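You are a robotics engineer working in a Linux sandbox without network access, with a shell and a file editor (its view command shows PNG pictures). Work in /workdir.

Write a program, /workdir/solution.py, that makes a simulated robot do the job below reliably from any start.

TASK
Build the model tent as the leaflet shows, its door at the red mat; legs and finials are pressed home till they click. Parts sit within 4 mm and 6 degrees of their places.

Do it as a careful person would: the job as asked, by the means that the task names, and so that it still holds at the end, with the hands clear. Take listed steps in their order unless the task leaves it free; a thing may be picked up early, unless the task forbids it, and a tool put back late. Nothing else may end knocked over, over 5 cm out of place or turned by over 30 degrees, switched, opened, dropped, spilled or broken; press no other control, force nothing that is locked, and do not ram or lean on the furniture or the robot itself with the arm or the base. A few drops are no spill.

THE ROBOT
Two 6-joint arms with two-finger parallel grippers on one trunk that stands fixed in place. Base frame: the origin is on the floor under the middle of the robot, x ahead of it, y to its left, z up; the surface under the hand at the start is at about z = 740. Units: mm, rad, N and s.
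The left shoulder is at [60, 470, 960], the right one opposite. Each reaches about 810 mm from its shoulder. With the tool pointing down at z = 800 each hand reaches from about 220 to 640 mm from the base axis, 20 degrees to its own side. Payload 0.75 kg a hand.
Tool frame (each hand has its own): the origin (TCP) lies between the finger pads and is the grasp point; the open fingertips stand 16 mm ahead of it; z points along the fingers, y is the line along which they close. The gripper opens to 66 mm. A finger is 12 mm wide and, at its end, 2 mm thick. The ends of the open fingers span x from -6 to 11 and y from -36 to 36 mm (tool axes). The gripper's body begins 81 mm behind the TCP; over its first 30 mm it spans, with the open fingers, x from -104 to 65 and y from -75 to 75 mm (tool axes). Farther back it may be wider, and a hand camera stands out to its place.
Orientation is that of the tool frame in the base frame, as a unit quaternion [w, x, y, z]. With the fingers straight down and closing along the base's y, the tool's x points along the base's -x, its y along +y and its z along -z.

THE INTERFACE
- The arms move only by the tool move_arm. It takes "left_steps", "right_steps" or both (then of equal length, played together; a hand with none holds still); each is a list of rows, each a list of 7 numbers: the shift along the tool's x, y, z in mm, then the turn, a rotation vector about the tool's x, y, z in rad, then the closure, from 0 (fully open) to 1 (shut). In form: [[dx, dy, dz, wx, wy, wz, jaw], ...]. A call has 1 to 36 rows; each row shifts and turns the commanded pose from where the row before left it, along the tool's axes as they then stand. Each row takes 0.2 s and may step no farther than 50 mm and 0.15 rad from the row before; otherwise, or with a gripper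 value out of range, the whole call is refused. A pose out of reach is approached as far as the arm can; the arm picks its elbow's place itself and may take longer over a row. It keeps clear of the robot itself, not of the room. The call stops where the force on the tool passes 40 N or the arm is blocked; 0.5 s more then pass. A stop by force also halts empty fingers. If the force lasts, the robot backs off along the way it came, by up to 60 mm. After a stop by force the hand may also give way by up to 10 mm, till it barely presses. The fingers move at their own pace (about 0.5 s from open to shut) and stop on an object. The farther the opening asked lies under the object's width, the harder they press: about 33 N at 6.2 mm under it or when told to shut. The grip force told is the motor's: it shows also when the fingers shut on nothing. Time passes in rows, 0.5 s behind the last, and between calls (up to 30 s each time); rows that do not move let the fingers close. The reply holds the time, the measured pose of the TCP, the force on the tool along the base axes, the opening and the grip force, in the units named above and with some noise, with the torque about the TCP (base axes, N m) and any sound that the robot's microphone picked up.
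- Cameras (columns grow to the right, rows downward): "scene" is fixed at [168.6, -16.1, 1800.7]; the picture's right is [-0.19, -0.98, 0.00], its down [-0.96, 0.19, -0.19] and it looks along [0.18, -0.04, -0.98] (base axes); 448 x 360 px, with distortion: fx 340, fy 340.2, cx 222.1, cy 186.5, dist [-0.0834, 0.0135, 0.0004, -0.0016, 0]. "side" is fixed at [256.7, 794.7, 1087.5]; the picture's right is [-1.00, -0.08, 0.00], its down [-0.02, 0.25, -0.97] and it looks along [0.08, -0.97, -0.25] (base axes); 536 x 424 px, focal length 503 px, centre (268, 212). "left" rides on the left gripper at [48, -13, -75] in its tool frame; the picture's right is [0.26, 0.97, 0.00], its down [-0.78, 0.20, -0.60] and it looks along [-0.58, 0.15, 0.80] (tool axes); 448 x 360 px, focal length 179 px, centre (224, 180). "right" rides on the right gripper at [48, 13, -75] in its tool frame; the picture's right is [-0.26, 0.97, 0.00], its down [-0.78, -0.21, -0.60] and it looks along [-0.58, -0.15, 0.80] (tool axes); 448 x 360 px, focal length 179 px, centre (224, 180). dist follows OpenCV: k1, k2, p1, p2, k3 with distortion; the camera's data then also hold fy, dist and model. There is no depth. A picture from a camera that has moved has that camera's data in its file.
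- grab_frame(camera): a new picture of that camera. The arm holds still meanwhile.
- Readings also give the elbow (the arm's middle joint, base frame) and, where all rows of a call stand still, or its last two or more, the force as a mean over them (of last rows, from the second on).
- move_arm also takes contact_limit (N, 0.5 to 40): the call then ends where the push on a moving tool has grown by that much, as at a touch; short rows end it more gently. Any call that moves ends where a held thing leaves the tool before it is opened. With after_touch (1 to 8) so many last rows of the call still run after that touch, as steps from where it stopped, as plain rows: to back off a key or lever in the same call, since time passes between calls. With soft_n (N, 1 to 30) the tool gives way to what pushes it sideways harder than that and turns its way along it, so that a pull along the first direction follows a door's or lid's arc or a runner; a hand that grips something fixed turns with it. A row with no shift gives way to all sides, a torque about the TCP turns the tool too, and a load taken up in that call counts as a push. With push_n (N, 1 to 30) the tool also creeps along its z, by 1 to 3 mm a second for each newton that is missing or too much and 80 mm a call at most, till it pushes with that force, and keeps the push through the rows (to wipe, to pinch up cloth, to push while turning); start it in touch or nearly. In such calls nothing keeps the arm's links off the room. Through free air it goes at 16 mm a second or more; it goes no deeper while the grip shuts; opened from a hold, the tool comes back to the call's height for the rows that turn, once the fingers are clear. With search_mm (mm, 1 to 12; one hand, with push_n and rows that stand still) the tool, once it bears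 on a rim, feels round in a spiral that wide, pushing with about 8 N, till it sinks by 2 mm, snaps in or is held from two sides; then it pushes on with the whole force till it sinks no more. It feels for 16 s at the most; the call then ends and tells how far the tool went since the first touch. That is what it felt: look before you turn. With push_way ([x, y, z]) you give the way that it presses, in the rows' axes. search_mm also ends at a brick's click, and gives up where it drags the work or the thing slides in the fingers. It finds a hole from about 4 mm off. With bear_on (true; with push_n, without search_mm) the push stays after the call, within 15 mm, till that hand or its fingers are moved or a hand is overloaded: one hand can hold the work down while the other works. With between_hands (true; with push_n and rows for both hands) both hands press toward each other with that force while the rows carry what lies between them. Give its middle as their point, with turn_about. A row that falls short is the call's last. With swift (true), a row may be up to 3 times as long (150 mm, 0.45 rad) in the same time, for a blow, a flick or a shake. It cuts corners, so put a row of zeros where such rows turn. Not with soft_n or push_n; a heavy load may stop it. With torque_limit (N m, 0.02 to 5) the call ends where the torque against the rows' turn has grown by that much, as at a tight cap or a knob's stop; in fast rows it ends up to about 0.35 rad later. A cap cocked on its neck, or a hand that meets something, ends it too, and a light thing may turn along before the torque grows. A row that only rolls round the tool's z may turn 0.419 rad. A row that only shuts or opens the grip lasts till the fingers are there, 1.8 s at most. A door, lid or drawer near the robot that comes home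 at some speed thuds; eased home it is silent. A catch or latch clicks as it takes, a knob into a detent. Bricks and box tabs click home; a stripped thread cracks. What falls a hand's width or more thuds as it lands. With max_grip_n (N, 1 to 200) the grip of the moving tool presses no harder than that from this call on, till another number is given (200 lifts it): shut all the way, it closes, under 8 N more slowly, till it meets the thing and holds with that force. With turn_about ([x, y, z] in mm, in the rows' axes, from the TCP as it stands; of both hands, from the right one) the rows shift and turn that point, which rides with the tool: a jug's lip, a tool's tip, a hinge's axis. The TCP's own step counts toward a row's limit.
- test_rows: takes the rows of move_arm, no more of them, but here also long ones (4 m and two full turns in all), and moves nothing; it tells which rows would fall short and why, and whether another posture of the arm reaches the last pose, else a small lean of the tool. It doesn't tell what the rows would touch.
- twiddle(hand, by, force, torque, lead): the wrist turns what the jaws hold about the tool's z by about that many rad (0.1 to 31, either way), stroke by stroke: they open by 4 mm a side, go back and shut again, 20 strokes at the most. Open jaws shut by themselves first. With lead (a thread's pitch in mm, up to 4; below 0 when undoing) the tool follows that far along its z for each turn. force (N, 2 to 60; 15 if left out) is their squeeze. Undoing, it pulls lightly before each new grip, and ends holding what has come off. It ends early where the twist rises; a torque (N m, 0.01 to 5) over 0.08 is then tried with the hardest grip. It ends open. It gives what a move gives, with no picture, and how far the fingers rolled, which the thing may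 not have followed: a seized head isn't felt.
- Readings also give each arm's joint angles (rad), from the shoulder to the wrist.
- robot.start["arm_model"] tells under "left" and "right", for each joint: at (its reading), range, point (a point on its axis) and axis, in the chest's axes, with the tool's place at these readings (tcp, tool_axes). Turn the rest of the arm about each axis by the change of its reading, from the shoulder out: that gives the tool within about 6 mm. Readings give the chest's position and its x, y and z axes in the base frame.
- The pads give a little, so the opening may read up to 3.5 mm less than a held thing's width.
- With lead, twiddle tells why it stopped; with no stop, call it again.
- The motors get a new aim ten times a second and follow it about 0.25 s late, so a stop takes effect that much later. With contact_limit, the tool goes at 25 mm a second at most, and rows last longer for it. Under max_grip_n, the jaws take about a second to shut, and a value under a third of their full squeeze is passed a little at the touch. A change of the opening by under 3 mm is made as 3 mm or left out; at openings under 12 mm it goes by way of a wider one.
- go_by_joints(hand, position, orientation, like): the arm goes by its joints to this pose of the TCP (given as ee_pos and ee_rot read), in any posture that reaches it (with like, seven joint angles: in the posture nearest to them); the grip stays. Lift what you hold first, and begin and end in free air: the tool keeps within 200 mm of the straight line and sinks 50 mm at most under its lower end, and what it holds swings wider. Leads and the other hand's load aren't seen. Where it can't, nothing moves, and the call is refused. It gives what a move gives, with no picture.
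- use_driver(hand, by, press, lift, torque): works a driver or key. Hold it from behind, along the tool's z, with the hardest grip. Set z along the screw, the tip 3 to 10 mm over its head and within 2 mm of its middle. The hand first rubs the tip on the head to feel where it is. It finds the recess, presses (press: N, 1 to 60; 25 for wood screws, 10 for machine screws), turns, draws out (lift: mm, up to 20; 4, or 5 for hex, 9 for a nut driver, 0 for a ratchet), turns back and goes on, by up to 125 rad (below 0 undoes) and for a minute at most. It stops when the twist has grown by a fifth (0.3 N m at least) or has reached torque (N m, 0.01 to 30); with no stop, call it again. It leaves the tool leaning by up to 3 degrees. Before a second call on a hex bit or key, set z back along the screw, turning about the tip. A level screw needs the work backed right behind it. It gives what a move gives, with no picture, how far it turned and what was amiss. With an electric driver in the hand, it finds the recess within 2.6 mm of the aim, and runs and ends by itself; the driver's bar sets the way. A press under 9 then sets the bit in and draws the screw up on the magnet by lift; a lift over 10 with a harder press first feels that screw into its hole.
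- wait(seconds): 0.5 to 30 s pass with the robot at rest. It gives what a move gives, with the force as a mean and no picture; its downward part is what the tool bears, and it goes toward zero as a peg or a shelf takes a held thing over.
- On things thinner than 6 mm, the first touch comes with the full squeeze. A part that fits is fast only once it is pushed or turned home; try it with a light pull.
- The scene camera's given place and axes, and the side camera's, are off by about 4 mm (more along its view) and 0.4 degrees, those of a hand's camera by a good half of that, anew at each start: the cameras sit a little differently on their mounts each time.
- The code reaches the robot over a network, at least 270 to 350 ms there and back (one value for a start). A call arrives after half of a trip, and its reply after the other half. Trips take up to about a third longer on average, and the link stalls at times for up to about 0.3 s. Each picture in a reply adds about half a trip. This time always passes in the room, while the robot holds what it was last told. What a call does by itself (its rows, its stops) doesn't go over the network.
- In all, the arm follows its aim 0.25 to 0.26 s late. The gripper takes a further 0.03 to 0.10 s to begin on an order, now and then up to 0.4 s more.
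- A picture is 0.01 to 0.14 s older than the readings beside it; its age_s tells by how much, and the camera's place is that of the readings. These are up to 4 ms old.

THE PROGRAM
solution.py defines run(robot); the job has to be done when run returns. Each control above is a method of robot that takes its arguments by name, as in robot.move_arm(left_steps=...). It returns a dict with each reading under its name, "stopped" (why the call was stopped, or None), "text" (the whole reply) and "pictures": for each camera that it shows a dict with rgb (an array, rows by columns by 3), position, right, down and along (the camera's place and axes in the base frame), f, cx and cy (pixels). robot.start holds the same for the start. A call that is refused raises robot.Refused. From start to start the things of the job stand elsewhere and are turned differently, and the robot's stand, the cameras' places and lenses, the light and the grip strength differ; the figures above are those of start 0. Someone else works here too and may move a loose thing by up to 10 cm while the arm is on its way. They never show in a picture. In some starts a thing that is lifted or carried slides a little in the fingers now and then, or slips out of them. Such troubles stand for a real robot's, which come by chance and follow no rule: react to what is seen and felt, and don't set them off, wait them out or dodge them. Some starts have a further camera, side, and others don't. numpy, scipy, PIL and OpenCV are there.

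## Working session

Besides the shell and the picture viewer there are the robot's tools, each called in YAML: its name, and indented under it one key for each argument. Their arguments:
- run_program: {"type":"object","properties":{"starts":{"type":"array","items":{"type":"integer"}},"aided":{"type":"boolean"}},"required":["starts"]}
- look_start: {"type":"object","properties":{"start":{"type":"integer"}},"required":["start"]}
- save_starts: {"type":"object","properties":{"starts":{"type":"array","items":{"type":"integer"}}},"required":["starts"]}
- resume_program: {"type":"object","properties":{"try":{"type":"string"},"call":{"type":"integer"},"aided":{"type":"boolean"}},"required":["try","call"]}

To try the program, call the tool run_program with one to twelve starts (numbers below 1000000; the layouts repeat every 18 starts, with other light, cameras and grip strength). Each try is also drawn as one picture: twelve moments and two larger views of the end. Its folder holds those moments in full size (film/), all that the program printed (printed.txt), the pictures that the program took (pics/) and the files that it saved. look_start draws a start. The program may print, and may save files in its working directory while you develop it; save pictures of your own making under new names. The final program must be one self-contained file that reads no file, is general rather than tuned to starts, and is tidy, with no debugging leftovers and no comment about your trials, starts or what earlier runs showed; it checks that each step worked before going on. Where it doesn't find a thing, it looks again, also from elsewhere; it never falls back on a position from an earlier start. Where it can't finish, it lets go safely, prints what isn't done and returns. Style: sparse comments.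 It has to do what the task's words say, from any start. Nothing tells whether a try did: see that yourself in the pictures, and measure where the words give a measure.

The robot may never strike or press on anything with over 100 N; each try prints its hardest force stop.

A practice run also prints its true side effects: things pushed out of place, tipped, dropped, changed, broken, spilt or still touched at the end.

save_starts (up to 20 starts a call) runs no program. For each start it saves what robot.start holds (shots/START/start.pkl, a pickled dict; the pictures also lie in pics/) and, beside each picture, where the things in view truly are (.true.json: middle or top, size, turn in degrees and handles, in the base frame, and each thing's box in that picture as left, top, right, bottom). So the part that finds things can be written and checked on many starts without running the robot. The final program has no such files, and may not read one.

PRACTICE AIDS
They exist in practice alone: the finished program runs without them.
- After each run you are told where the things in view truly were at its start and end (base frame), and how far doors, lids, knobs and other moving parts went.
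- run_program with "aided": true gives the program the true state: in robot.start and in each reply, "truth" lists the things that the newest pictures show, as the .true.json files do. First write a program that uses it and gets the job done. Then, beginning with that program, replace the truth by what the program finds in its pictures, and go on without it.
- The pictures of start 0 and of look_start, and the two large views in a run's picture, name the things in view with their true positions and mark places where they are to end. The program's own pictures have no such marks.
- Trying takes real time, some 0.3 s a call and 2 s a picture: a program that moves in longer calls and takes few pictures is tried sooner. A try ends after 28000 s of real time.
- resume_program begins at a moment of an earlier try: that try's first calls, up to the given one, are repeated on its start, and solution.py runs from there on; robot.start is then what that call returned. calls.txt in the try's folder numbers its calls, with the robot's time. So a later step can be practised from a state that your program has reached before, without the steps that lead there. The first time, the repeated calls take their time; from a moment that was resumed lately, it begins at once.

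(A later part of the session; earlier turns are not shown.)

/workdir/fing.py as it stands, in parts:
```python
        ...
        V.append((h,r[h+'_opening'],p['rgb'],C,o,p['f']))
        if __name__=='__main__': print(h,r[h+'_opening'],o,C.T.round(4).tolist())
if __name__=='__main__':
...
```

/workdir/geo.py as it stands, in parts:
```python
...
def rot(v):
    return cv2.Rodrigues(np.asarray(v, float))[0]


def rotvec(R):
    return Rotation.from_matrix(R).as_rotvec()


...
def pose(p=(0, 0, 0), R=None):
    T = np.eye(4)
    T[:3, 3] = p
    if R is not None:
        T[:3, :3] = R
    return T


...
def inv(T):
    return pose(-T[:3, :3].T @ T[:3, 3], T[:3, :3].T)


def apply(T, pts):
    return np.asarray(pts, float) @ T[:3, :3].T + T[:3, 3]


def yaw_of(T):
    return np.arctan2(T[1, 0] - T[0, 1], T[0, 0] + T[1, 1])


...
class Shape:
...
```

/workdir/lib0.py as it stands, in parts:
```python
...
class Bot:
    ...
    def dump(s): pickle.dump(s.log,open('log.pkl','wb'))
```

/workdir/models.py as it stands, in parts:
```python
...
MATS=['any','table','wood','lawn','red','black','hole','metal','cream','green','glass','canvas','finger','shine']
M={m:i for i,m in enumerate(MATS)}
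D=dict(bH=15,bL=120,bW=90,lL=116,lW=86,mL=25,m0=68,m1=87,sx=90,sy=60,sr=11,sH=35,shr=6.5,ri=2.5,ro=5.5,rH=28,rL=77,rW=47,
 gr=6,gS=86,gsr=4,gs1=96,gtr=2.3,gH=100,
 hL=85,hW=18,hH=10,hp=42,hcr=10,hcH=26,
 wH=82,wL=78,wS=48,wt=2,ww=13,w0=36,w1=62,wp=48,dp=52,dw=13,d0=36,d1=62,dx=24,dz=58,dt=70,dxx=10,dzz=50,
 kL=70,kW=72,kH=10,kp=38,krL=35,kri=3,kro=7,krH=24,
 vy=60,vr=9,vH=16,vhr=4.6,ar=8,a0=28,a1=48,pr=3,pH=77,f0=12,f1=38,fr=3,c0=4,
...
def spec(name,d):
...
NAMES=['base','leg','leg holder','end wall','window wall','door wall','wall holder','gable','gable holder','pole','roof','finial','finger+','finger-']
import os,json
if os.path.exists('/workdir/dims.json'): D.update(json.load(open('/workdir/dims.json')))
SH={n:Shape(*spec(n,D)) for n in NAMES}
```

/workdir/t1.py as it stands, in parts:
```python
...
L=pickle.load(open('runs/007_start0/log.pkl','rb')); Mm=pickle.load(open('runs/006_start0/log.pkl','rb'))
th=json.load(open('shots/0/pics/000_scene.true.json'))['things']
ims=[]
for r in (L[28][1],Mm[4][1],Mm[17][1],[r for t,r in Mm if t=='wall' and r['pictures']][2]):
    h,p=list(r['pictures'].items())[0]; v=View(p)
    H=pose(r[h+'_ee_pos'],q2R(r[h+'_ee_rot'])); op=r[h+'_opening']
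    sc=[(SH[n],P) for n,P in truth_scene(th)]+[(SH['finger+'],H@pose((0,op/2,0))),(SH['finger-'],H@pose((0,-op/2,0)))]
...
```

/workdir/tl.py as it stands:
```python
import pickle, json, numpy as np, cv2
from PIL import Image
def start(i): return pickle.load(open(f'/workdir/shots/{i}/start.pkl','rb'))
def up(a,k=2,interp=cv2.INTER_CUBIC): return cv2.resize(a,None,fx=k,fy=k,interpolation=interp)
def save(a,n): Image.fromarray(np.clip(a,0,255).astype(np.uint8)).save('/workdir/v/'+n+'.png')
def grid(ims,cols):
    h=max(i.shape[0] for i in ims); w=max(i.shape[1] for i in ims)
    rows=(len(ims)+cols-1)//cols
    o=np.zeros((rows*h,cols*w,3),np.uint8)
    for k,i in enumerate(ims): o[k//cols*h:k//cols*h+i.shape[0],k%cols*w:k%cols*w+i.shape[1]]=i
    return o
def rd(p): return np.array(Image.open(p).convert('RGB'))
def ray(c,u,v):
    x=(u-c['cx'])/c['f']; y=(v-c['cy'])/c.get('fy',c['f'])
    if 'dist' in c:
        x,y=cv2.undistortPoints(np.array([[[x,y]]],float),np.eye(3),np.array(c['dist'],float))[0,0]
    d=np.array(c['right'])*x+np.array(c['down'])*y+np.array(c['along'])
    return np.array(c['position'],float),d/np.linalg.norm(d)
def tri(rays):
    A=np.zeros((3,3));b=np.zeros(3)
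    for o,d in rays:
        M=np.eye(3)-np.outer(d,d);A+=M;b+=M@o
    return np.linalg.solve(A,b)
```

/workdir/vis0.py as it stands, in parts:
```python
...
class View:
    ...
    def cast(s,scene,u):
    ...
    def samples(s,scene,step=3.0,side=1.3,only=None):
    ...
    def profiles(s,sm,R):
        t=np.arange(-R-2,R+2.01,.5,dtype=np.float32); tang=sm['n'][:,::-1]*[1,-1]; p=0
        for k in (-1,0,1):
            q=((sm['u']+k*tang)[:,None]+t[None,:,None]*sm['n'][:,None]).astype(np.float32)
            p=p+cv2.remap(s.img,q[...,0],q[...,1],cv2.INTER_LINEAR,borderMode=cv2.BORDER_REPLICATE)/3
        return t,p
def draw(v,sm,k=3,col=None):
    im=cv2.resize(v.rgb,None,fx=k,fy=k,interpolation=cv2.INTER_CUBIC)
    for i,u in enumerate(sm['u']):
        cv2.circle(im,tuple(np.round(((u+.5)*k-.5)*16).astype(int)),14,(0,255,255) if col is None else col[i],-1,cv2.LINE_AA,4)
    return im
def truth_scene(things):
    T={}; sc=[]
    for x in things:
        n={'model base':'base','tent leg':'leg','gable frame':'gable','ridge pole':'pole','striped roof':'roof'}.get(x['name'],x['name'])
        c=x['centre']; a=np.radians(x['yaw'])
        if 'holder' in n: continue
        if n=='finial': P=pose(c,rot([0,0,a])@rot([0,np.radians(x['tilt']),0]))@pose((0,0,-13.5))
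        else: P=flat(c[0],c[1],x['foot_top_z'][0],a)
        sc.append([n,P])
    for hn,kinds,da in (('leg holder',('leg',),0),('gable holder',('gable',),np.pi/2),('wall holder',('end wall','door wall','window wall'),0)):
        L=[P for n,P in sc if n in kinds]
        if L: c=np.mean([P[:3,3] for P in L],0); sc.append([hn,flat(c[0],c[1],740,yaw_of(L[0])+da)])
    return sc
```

View /workdir/v/a.png

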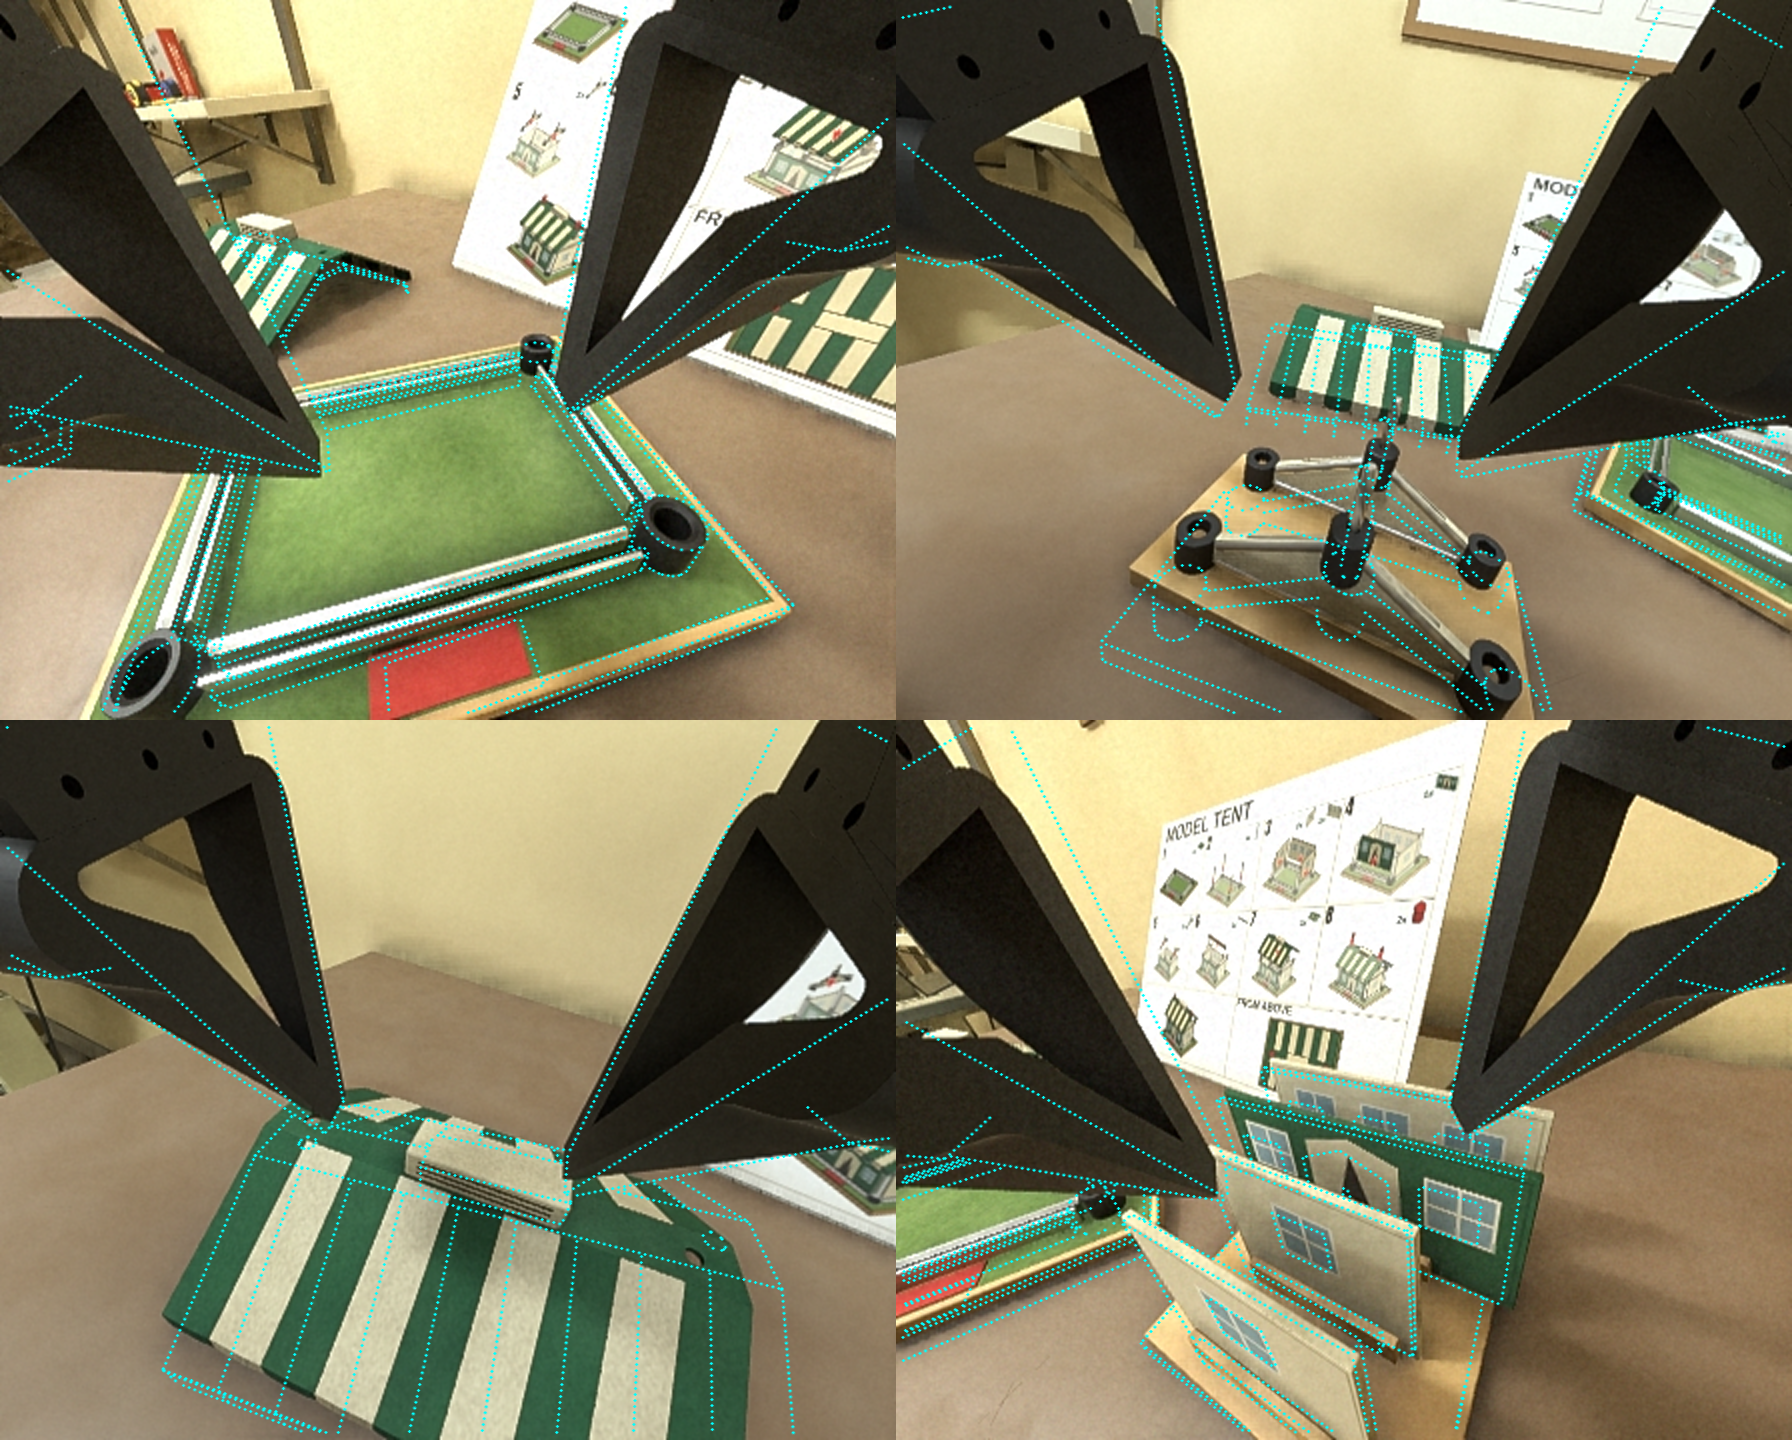

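```bash
cd /workdir; cat > fit0.py <<'E'
from vis0 import *
import os,pickle
def feat(c):
    l=np.log(np.maximum(c,0)+10.); return np.stack([l.mean(-1),l[...,0]-l[...,1],l[...,1]-l[...,2]],-1)
P0={'table':((160,125,95),(.3,.05,.07)),'wood':((205,160,90),(.35,.06,.12)),'lawn':((100,135,50),(.35,.1,.2)),'red':((210,50,45),(.35,.3,.15)),'black':((35,33,30),(.35,.1,.12)),
'hole':((40,28,15),(.5,.2,.25)),'metal':((150,140,120),(.5,.15,.2)),'cream':((200,185,150),(.3,.04,.08)),'green':((25,85,50),(.35,.25,.15)),'glass':((115,140,150),(.25,.1,.1)),'canvas':((120,105,75),(.3,.06,.1)),'finger':((35,33,30),(.35,.1,.15)),'shine':((240,240,235),(.2,.06,.1)),'any':((120,110,90),(.8,.3,.35))}
MU=np.array([feat(np.array(P0[m][0],float)) for m in MATS]); COV=np.array([np.diag(P0[m][1])**2 for m in MATS])
if os.path.exists('/workdir/pal.pkl'): MU,COV=pickle.load(open('/workdir/pal.pkl','rb'))
WH=np.array([np.linalg.cholesky(np.linalg.inv(c)) for c in COV]); LD=np.log(np.linalg.det(WH))
def balance(v,scene):
    u=np.mgrid[6:v.size[0]:9,6:v.size[1]:9].reshape(2,-1).T.astype(float); _,mat,_,_=v.cast(scene,u)
    F=feat(cv2.GaussianBlur(v.img,(0,0),.7)); f=F[u[:,1].astype(int),u[:,0].astype(int)]
    k=np.isin(mat,[M[m] for m in('table','wood','lawn','cream')]); r=f[k]-MU[mat[k]]; o=np.median(r,0) if k.sum()>20 else np.zeros(3)
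    for i in range(6):
        w=np.exp(-.5*(((r-o)/[.4,.07,.09])**2).sum(1))+1e-9; o=(w[:,None]*r).sum(0)/w.sum() if k.sum()>20 else o
    v.cast_=o; v.F=F-o
    ll=np.stack([LD[i]-3.5*np.log1p((((v.F-MU[i])@WH[i])**2).sum(-1)/4) for i in range(len(MATS))])
    p=np.exp(ll); p[M['finger']]=0; p[M['hole']]*=0; p[M['shine']]*=0; p[M['canvas']]*=.2; p[M['metal']]*=.3; p/=p.sum(0); p[M['finger']]=p[M['hole']]=p[M['black']]; p[M['any']]=0
    v.P=p.astype(np.float32); v.blur={}
def maps(v,sig):
    if sig not in v.blur: v.blur[sig]=np.stack([cv2.GaussianBlur(p,(0,0),sig) for p in v.P])
    return v.blur[sig]
def contrast(v,sm,U,sig):
    P=maps(v,sig); W,H=v.size; Pf=P.ravel(); tot=0
    for s in (-1,1):
        q=np.rint(U+(s*(sig+1)*sm['n']).astype(np.float32)); x=np.clip(q[...,0],0,W-1).astype(np.int32); y=np.clip(q[...,1],0,H-1).astype(np.int32); i=y*W+x
        tot=tot+s*(Pf[i+sm['mb']*W*H]-Pf[i+sm['ma']*W*H])
    return tot
def sub(sm,k): return {a:b[k] for a,b in sm.items()}
def Jcam(v,X):
    Jp=np.zeros((len(X),2,3)); Jp[:,0,0]=Jp[:,1,1]=v.f/X[:,2]; Jp[:,:,2]=-v.f*X[:,:2]/X[:,2:]**2
    return np.concatenate([Jp,np.cross(X[:,None],Jp)],2)
rng=np.random.default_rng(0)
def coarse(v,sm,J,C,N=1500):
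    k=np.flatnonzero(sm['ma']!=sm['mb']); k=rng.permutation(k)[:350]; sm=sub(sm,k); J=J[k]
    w,V=np.linalg.eigh(C); A=V*np.sqrt(np.maximum(w,0)); JA=(J@A).reshape(-1,len(C)).astype(np.float32); m=np.zeros(len(C)); S=np.eye(len(C))
    for sig in (5,5,3,3,2,1,1):
        z=m+rng.standard_normal((N,len(C)))@np.linalg.cholesky(S).T; z[0]=m
        sc=contrast(v,sm,sm['u'].astype(np.float32)+(z.astype(np.float32)@JA.T).reshape(N,-1,2),sig).sum(1)-.5*(z**2).sum(1)
        o=np.argsort(-sc)[:N//40]; m=z[o[:8]].mean(0); S=(z[o]-m).T@(z[o]-m)/len(o)*1.2+1e-4*np.eye(len(C))
    return A@m
def edges(v,sm,R,K=3):
    t,p=v.profiles(sm,R); g=np.linalg.norm(p[:,3:-1]-p[:,1:-3],axis=2); f=feat(p)-v.cast_
    g=np.linalg.norm(p[:,5:-3]-p[:,3:-5],axis=2); gm=np.linalg.norm(p[:,4:-4]-p[:,2:-6],axis=2); gp=np.linalg.norm(p[:,6:-2]-p[:,4:-4],axis=2)
    def miss(f,m): return np.where((m==0)[:,None],2,(np.einsum('ntc,ncd->ntd',f-MU[m][:,None],WH[m])**2).sum(2))
    fa,fb=f[:,1:-7],f[:,7:-1]; ma,mb=sm['ma'],sm['mb']
    d=miss(fa,ma)+miss(fb,mb); dr=miss(fa,mb)+miss(fb,ma)
    w=g**2/(g**2+12**2)*(1/(1+(d/14)**2))*np.where((ma==mb)[:,None],.4,1/(1+np.exp(np.clip((d-dr)/2,-20,20))))*((g>=gm)&(g>gp))
    off=t[4:-4]+.25*(gp-gm)/np.maximum(2*g-gm-gp,1e-6)
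    k=np.argsort(-w,1)[:,:K]
    return np.take_along_axis(off,k,1),np.take_along_axis(w,k,1)
def assoc(off,w,pred,sig):
    r=w*np.exp(-.5*((off-pred[:,None])/sig)**2); s=r.sum(1); return (r*off).sum(1)/(s+1e-12),s/(s+.15)
def fine(v,scene,use,C,T0,sched=((5,2.5),(4,1.5),(3,1),(2.5,.7))):
    for R,sig in sched:
        sm=v.samples(scene,only=use); off,w=edges(v,sm,R); J=-(sm['n'][:,None]@Jcam(v,sm['X']))[:,0]
        e=inv(T0)@v.T; d0=np.r_[e[:3,3],rotvec(e[:3,:3])]; d=np.zeros(6); Ci=np.linalg.inv(C)
        for i in range(5):
            y,a=assoc(off,w,J@d,sig); W=a/sig**2/4
            d=np.linalg.solve(J.T@(J*W[:,None])+Ci,J.T@(W*y)-Ci@d0)
        v.T=v.T@pose(d[:3],rot(d[3:]))
    sm['y']=y; sm['a']=a; sm['r']=y-J@d
    return sm
E
cat > cal1.py <<'E'
from fit0 import *; from tl import *; from lib0 import q2R
import sys
np.set_printoptions(precision=2,suppress=True,linewidth=200)
th=json.load(open('shots/0/pics/000_scene.true.json'))['things']
MOUNT={h:pose((47.5,13*s,-75.2),np.array([[-.256*s,.9667,0],[-.7752,-.2048*s,-.5977],[-.5778,-.153*s,.8017]]).T) for h,s in(('left',-1),('right',1))}
def items():
    out=[]
    for run,idx in (('006',range(0,43)),('007',range(0,41)),('008',[25]),('009',range(0,9))):
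        L=pickle.load(open(f'runs/{run}_start0/log.pkl','rb'))
        for i in idx:
            t,r=L[i]
            for h,p in r['pictures'].items():
                if h in('left','right'):
                    T=[dict(x) for x in th]
                    for x in T:
                        for y in r['truth']:
                            if y['name']==x['name'] and (x['name'] in('model base','ridge pole') or np.linalg.norm(np.subtract(x['centre'],y['centre']))<15): x.update(y)
                    out.append(dict(id=f'{run}_{i}',tag=t,h=h,pic=p,r=r,sc=truth_scene(T)))
    return out
def scene_of(it,v):
    H=v.T@inv(MOUNT[it['h']]); op=it['r'][it['h']+'_opening']
    return [(SH[n],P) for n,P in it['sc']]+[(SH['finger+'],H@pose((0,op/2,0))),(SH['finger-'],H@pose((0,-op/2,0)))]
if __name__=='__main__':
    I=items(); 
    for it in I:
        v=View(it['pic']); T0=v.T.copy(); sc=scene_of(it,v); use=range(len(it['sc'])); balance(v,sc)
        C=np.diag([6,6,6,.05,.05,.05])**2
        for k in range(2):
            sm=v.samples(scene_of(it,v),only=use); d=coarse(v,sm,-Jcam(v,sm['X']),C/(1+3*k)); v.T=v.T@pose(d[:3],rot(d[3:])); balance(v,scene_of(it,v))
        sm=fine(v,scene_of(it,v),use,C,T0); it['T']=v.T
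        g=gap(T0,v.T); print(it['id'],it['tag'],it['h'],g[:3],np.degrees(g[3:]),len(sm['a']),sm['a'].mean().round(2),v.cast_)
        it['im']=draw(v,v.samples(scene_of(it,v)),2)[::-1,::-1]
    pickle.dump(I,open('cal_items.pkl','wb'))
E
time python3 cal1.py
```

```text
006_2 gable left [-4.5  -5.02  2.78] [-3.23  0.62  5.23] 1057 0.67 [-0.01 -0.11 -0.07]
006_4 gable left [-8.18 -2.83 -0.89] [-3.79  2.53  4.71] 1228 0.67 [-0.   -0.09 -0.04]
006_6 gable left [-4.   -0.61 -0.9 ] [-3.76  1.03  5.79] 1198 0.66 [-0.01 -0.09 -0.03]
006_8 gable left [-4.11  2.69  0.01] [-1.28  0.71  6.33] 1375 0.64 [-0.03 -0.08 -0.05]
006_10 gable left [-7.46  1.37 -1.13] [-3.35  0.62  5.27] 1852 0.65 [-0.01 -0.09 -0.05]
006_12 gable left [-2.62  4.4  -1.23] [-2.37  0.69  5.68] 1200 0.62 [-0.21 -0.09 -0.06]
006_15 roof left [-7.33 -2.38  2.12] [-3.   -0.69  4.44] 984 0.67 [ 0.06 -0.08 -0.03]
006_17 roof left [-3.07 -3.    3.71] [-4.33  0.05  4.56] 792 0.65 [ 0.02 -0.09 -0.04]
006_19 roof left [-8.69 -0.63 -3.77] [-4.62  0.82  4.22] 712 0.64 [ 0.04 -0.09 -0.03]
006_21 roof left [-11.97  -1.     2.12] [-3.76  2.44  4.7 ] 1244 0.66 [ 0.02 -0.08 -0.03]
006_23 roof left [-14.19   3.77   2.76] [-2.45  2.74  4.21] 1211 0.66 [-0.02 -0.08 -0.03]
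006_25 roof left [-9.63  2.71  5.45] [-3.45  2.63  3.52] 1370 0.65 [-0.06 -0.08 -0.01]
006_29 wall right [ 4.93 -2.15 -3.01] [-1.16  1.83  1.83] 1168 0.61 [ 0.   -0.05  0.01]
006_31 wall right [ 7.39 -4.27 -3.5 ] [-1.88  1.58  1.26] 819 0.65 [-0.1  -0.03  0.03]
006_33 wall right [ 8.06  2.08 -3.1 ] [-0.52  1.26  2.77] 1323 0.59 [-0.12 -0.03  0.03]
006_35 wall right [ 5.13  3.83 -3.45] [-0.39  1.64  2.12] 1967 0.55 [ 0.02 -0.08 -0.04]
006_37 wall right [ 5.28  6.35 -1.72] [0.31 0.71 2.59] 1743 0.49 [ 0.17 -0.09 -0.06]
006_39 wall right [ 6.77 -7.48 -2.51] [-2.35  1.52  0.62] 841 0.64 [-0.05 -0.04  0.02]
006_42 pole right [ 5.8  -3.97 -2.46] [-0.61  2.1   2.32] 915 0.68 [-0.07 -0.04  0.01]
007_3 pole right [ 5.75 -4.68 -2.54] [-0.49  2.07  2.33] 1061 0.69 [ 0.02 -0.05  0.01]
007_5 pole right [ 5.08  2.79 -4.24] [-0.79  1.72  1.92] 1357 0.59 [ 0.12 -0.06 -0.01]
007_7 pole right [ 5.49  8.68 -1.7 ] [1.01 0.66 2.53] 917 0.59 [ 0.24 -0.09 -0.04]
007_9 finial right [ 6.13 -1.37 -3.03] [-1.29  1.67  1.84] 927 0.61 [ 0.08 -0.07 -0.  ]
007_11 finial right [ 2.49  4.27 -8.27] [-0.53  1.65  1.91] 432 0.44 [ 0.16 -0.09 -0.03]
007_13 finial right [13.32 -3.28 -9.2 ] [-4.38  3.17  0.34] 277 0.39 [-0.07 -0.05  0.02]
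007_16 leg right [ 6.3  -4.97 -4.3 ] [-1.85  1.2   1.78] 1501 0.62 [ 0.03 -0.06 -0.01]
007_18 leg right [14.51 -6.27  0.07] [-1.91 -1.59  0.42] 1397 0.53 [-0.04 -0.05  0.01]
007_20 leg right [ 6.81 -1.6  -6.67] [-1.87  0.01  1.84] 1443 0.59 [ 0.21 -0.08 -0.02]
007_22 leg right [ 5.61  0.87 -2.97] [-0.54  1.25  2.49] 1321 0.59 [ 0.25 -0.09 -0.05]
007_26 base right [ 6.58 -3.02 -3.66] [-1.27  1.09  1.99] 1826 0.56 [-0.05 -0.08 -0.04]
007_28 base right [ 5.7  -0.03 -3.1 ] [-1.35  0.83  1.59] 1664 0.56 [ 0.1  -0.08 -0.01]
007_30 base right [ 8.47 -3.04 -4.86] [-0.95  1.36  2.22] 1468 0.4 [ 0.07  0.1  -0.33]
007_32 base right [ 8.68 -1.02 -2.98] [-1.04  2.43  2.32] 1360 0.53 [-0.27 -0.06 -0.01]
007_34 base right [ 3.96  4.59 -2.23] [-0.49  0.43  2.33] 1123 0.5 [-0.33 -0.06  0.  ]
007_36 base right [ 4.01 -2.03 -5.25] [-1.42  0.17  1.6 ] 2177 0.53 [ 0.14 -0.09 -0.04]
007_38 base right [ 6.28 -0.4  -4.8 ] [-0.86  0.99  2.38] 1620 0.47 [-0.08 -0.06  0.01]
007_40 base right [ 3.24 -6.37 -5.13] [-1.67  1.57  1.93] 1453 0.57 [ 0.12 -0.06  0.01]
008_25 base right [ 4.31 -6.25 -4.39] [-1.69  1.68  1.71] 1520 0.62 [-0.04 -0.05  0.  ]
009_1 base right [ 4.77 -4.12 -2.74] [-1.46  1.72  1.68] 1228 0.63 [ 0.07 -0.07 -0.01]
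009_3 base right [ 4.05 -6.31 -4.41] [-1.72  1.68  1.72] 1533 0.6 [ 0.02 -0.06  0.01]
009_5 base right [ 3.86 -6.1  -4.79] [-1.73  1.64  1.76] 1458 0.62 [ 0.01 -0.05  0.01]
009_7 base right [ 4.21 -5.45 -5.79] [-1.96  1.68  1.78] 1452 0.6 [ 0.01 -0.05  0.01]
real	0m22.714s
user	0m36.349s
sys	0m1.305s
```

```bash
cd /workdir; cat > cal2.py <<'E'
from cal1 import *
import models, scipy.sparse as sp, scipy.sparse.linalg as spl
I=pickle.load(open('cal_items.pkl','rb'))
FIX='bL bW sx sy sH gH gr wH wL wS wt oL oW oH fL nH pH vy hL hW hp kL kW kp qL qW qx ox fx hH kH qH'.split()
FIX+=sys.argv[1:]
def pts(n,d): return np.vstack([np.array(s[0],float) for s in spec(n,d)])
bodies={}
for it in I:
    it['v']=View(it['pic']); it['v'].T=it['T']; it.setdefault('keys',[(n,)+tuple(P[:3,3].round(0))+(round(yaw_of(P),2),) for n,P in it['sc']])
    for k,(n,P) in zip(it['keys'],it['sc']): bodies.setdefault(k,P)
if os.path.exists('mount.pkl'): MOUNT.update(pickle.load(open('mount.pkl','rb')))
free=[k for k in D if k not in FIX]; bk=list(bodies); nd=len(free); N=nd+6*(len(bk)+len(I)+2)
for rnd,(R,sig) in enumerate([(6,3),(5,2),(4,1.5),(3,1),(3,.8),(2.5,.6),(2.5,.6),(2.5,.6)]):
    dP={n:np.stack([(pts(n,{**D,k:D[k]+.01})-pts(n,D))/.01 for k in free],-1) for n in NAMES}
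    rows=[]
    for i,it in enumerate(I):
        v=it['v']; it['sc']=[[k[0],bodies[k]] for k in it['keys']]; sc=scene_of(it,v)
        if rnd in(0,3): balance(v,sc)
        sm=v.samples(sc); names=[k[0] for k in it['keys']]+['finger+','finger-']
        nb=len(it['keys']); sm=sub(sm,(sm['b']<nb)|((sm['ma']!=sm['mb'])&(sm['u'][:,1]<310))); off,w=edges(v,sm,R+(3 if rnd<2 else 0))
        Jc=(sm['n'][:,None]@Jcam(v,sm['X']))[:,0]; n=len(Jc); Jd=np.zeros((n,nd)); Jb=np.zeros((n,6)); cb=np.zeros(n,int); Jv=-Jc.copy()
        for b in np.unique(sm['b']):
            j=sm['b']==b; sh,P=sc[b]; A=inv(v.T)@P; g=Jc[j,:3]@A[:3,:3]; ends=sh.ends[sm['e'][j]]; t=sm['t'][j,None,None]
            Jd[j]=np.einsum('nc,nck->nk',g,dP[names[b]][ends[:,0]]*(1-t)+dP[names[b]][ends[:,1]]*t)
            if b<nb: Jb[j]=np.c_[g,np.cross(apply(inv(A),sm['X'][j]),g)]; cb[j]=bk.index(it['keys'][b])
            else: Jb[j]=-Jc[j]; Jv[j]=0; cb[j]=len(bk)+len(I)+(it['h']=='right')
        r=np.repeat(np.arange(n),6)
        J=sp.hstack([sp.csr_matrix(Jd),sp.csr_matrix((Jb.ravel(),(r,(cb[:,None]*6+np.arange(6)).ravel())),(n,N-nd))+sp.csr_matrix((Jv.ravel(),(r,np.tile((len(bk)+i)*6+np.arange(6),n))),(n,N-nd))]).tocsr()
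        rows.append((J,off,w))
    J=sp.vstack([r[0] for r in rows]).tocsr(); off=np.vstack([r[1] for r in rows]); w=np.vstack([r[2] for r in rows])
    pr=np.concatenate([np.full(nd,.7)]+[{'leg':[.5,.5,.01,.01,.01,1e-4],'finial':[1,1,.3,.02,.02,.02]}.get(k[0],[.5,.5,.01,.01 if 'wall'==k[0][-4:] else 1e-5,1e-5,.005]) for k in bk]+[[5,5,5,.03,.03,.03]]*len(I)+[[1,1,1,1e-5,1e-5,1e-5]]*2)
    d=np.zeros(N)
    for k in range(5):
        y,a=assoc(off,w,J@d,sig); W=a/sig**2/4; H=(J.T@J.multiply(W[:,None])).toarray()+np.diag(pr**-2); d=np.linalg.solve(H,J.T@(W*y))
    print(rnd,a.mean().round(3),np.sqrt((a*(y-J@d)**2).sum()/a.sum()).round(3))
    for k,x in zip(free,d): D[k]+=x
    x=d[nd:].reshape(-1,6); E=[pose(a[:3],rot(a[3:])) for a in x]
    for k,e_ in zip(bk,E): bodies[k]=bodies[k]@e_
    for it,e_ in zip(I,E[len(bk):]): it['v'].T=it['T']=it['v'].T@e_
    for h,e_ in zip(('left','right'),E[-2:]): MOUNT[h]=MOUNT[h]@e_
    SH.update({n:Shape(*spec(n,D)) for n in NAMES})
sd=np.sqrt(np.diag(np.linalg.inv(H)))
print(' '.join('%s=%.2f%s'%(k,D[k],'?' if s>.3 else '') for k,s in zip(free,sd)))
print({h:M_[:3,3] for h,M_ in MOUNT.items()})
json.dump(D,open('dims.json','w')); pickle.dump(MOUNT,open('mount.pkl','wb'))
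for it in I:
    v=it.pop('v'); it['sc']=[[k[0],bodies[k]] for k in it['keys']]; it['im']=draw(v,v.samples(scene_of(it,v),step=4),3)[::-1,::-1]
pickle.dump(I,open('cal_items.pkl','wb'))
E
time python3 cal2.py; python3 - <<'E'
from tl import *
I={i['id']:i for i in pickle.load(open('cal_items.pkl','rb'))}
save(grid([I[k]['im'][480:,200:1100] for k in('006_4','006_19','006_31','007_34')],2),'a')
E
```

```text
0 0.741 1.1
1 0.739 0.685
2 0.735 0.462
3 0.704 0.346
4 0.685 0.311
5 0.659 0.283
6 0.659 0.284
7 0.659 0.281
bH=15.13 lL=116.14 lW=85.97 mL=26.12 m0=67.70 m1=85.21 sr=10.42 shr=6.50? ri=3.94 ro=5.82 rH=28.32 rL=75.98 rW=45.88 gS=86.25 gsr=4.13 gs1=96.99? gtr=2.76 hcr=11.01 hcH=25.80 ww=13.48 w0=36.24 w1=64.34 wp=46.92 dp=51.73 dw=15.24 d0=34.22 d1=66.17 dx=25.12 dz=66.00? dt=74.26 dxx=14.15? dzz=51.62? krL=40.15 kri=3.13 kro=7.41 krH=23.82 vr=8.93 vH=16.80 vhr=4.60? ar=7.94 a0=30.12 a1=49.65 pr=2.46 f0=16.33 f1=40.66 fr=1.83 c0=3.83 ohr=3.27 fw=12.75 fH=60.48 fW=82.94 fE=14.20 ft=0.33 nL=34.60 nW=11.90 fhr=3.71 sp=24.03 sw=12.10 ir=7.95 i1=13.97? ib=10.58 ic=17.24 iH=27.46 t0=0.76 t1=10.80 tz=11.11? tt=1.65 b0=-24.92? b1=26.03? bz=-64.04? by=6.80 bY=33.65? kx=28.92? kz0=-42.84? kz1=-54.93? ky=11.60? kY=30.00?
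{'left': array([ 52.57, -13.15, -79.55]), 'right': array([ 46.93,  10.78, -75.56])}
real	0m26.139s
user	0m24.982s
sys	0m1.347s
```

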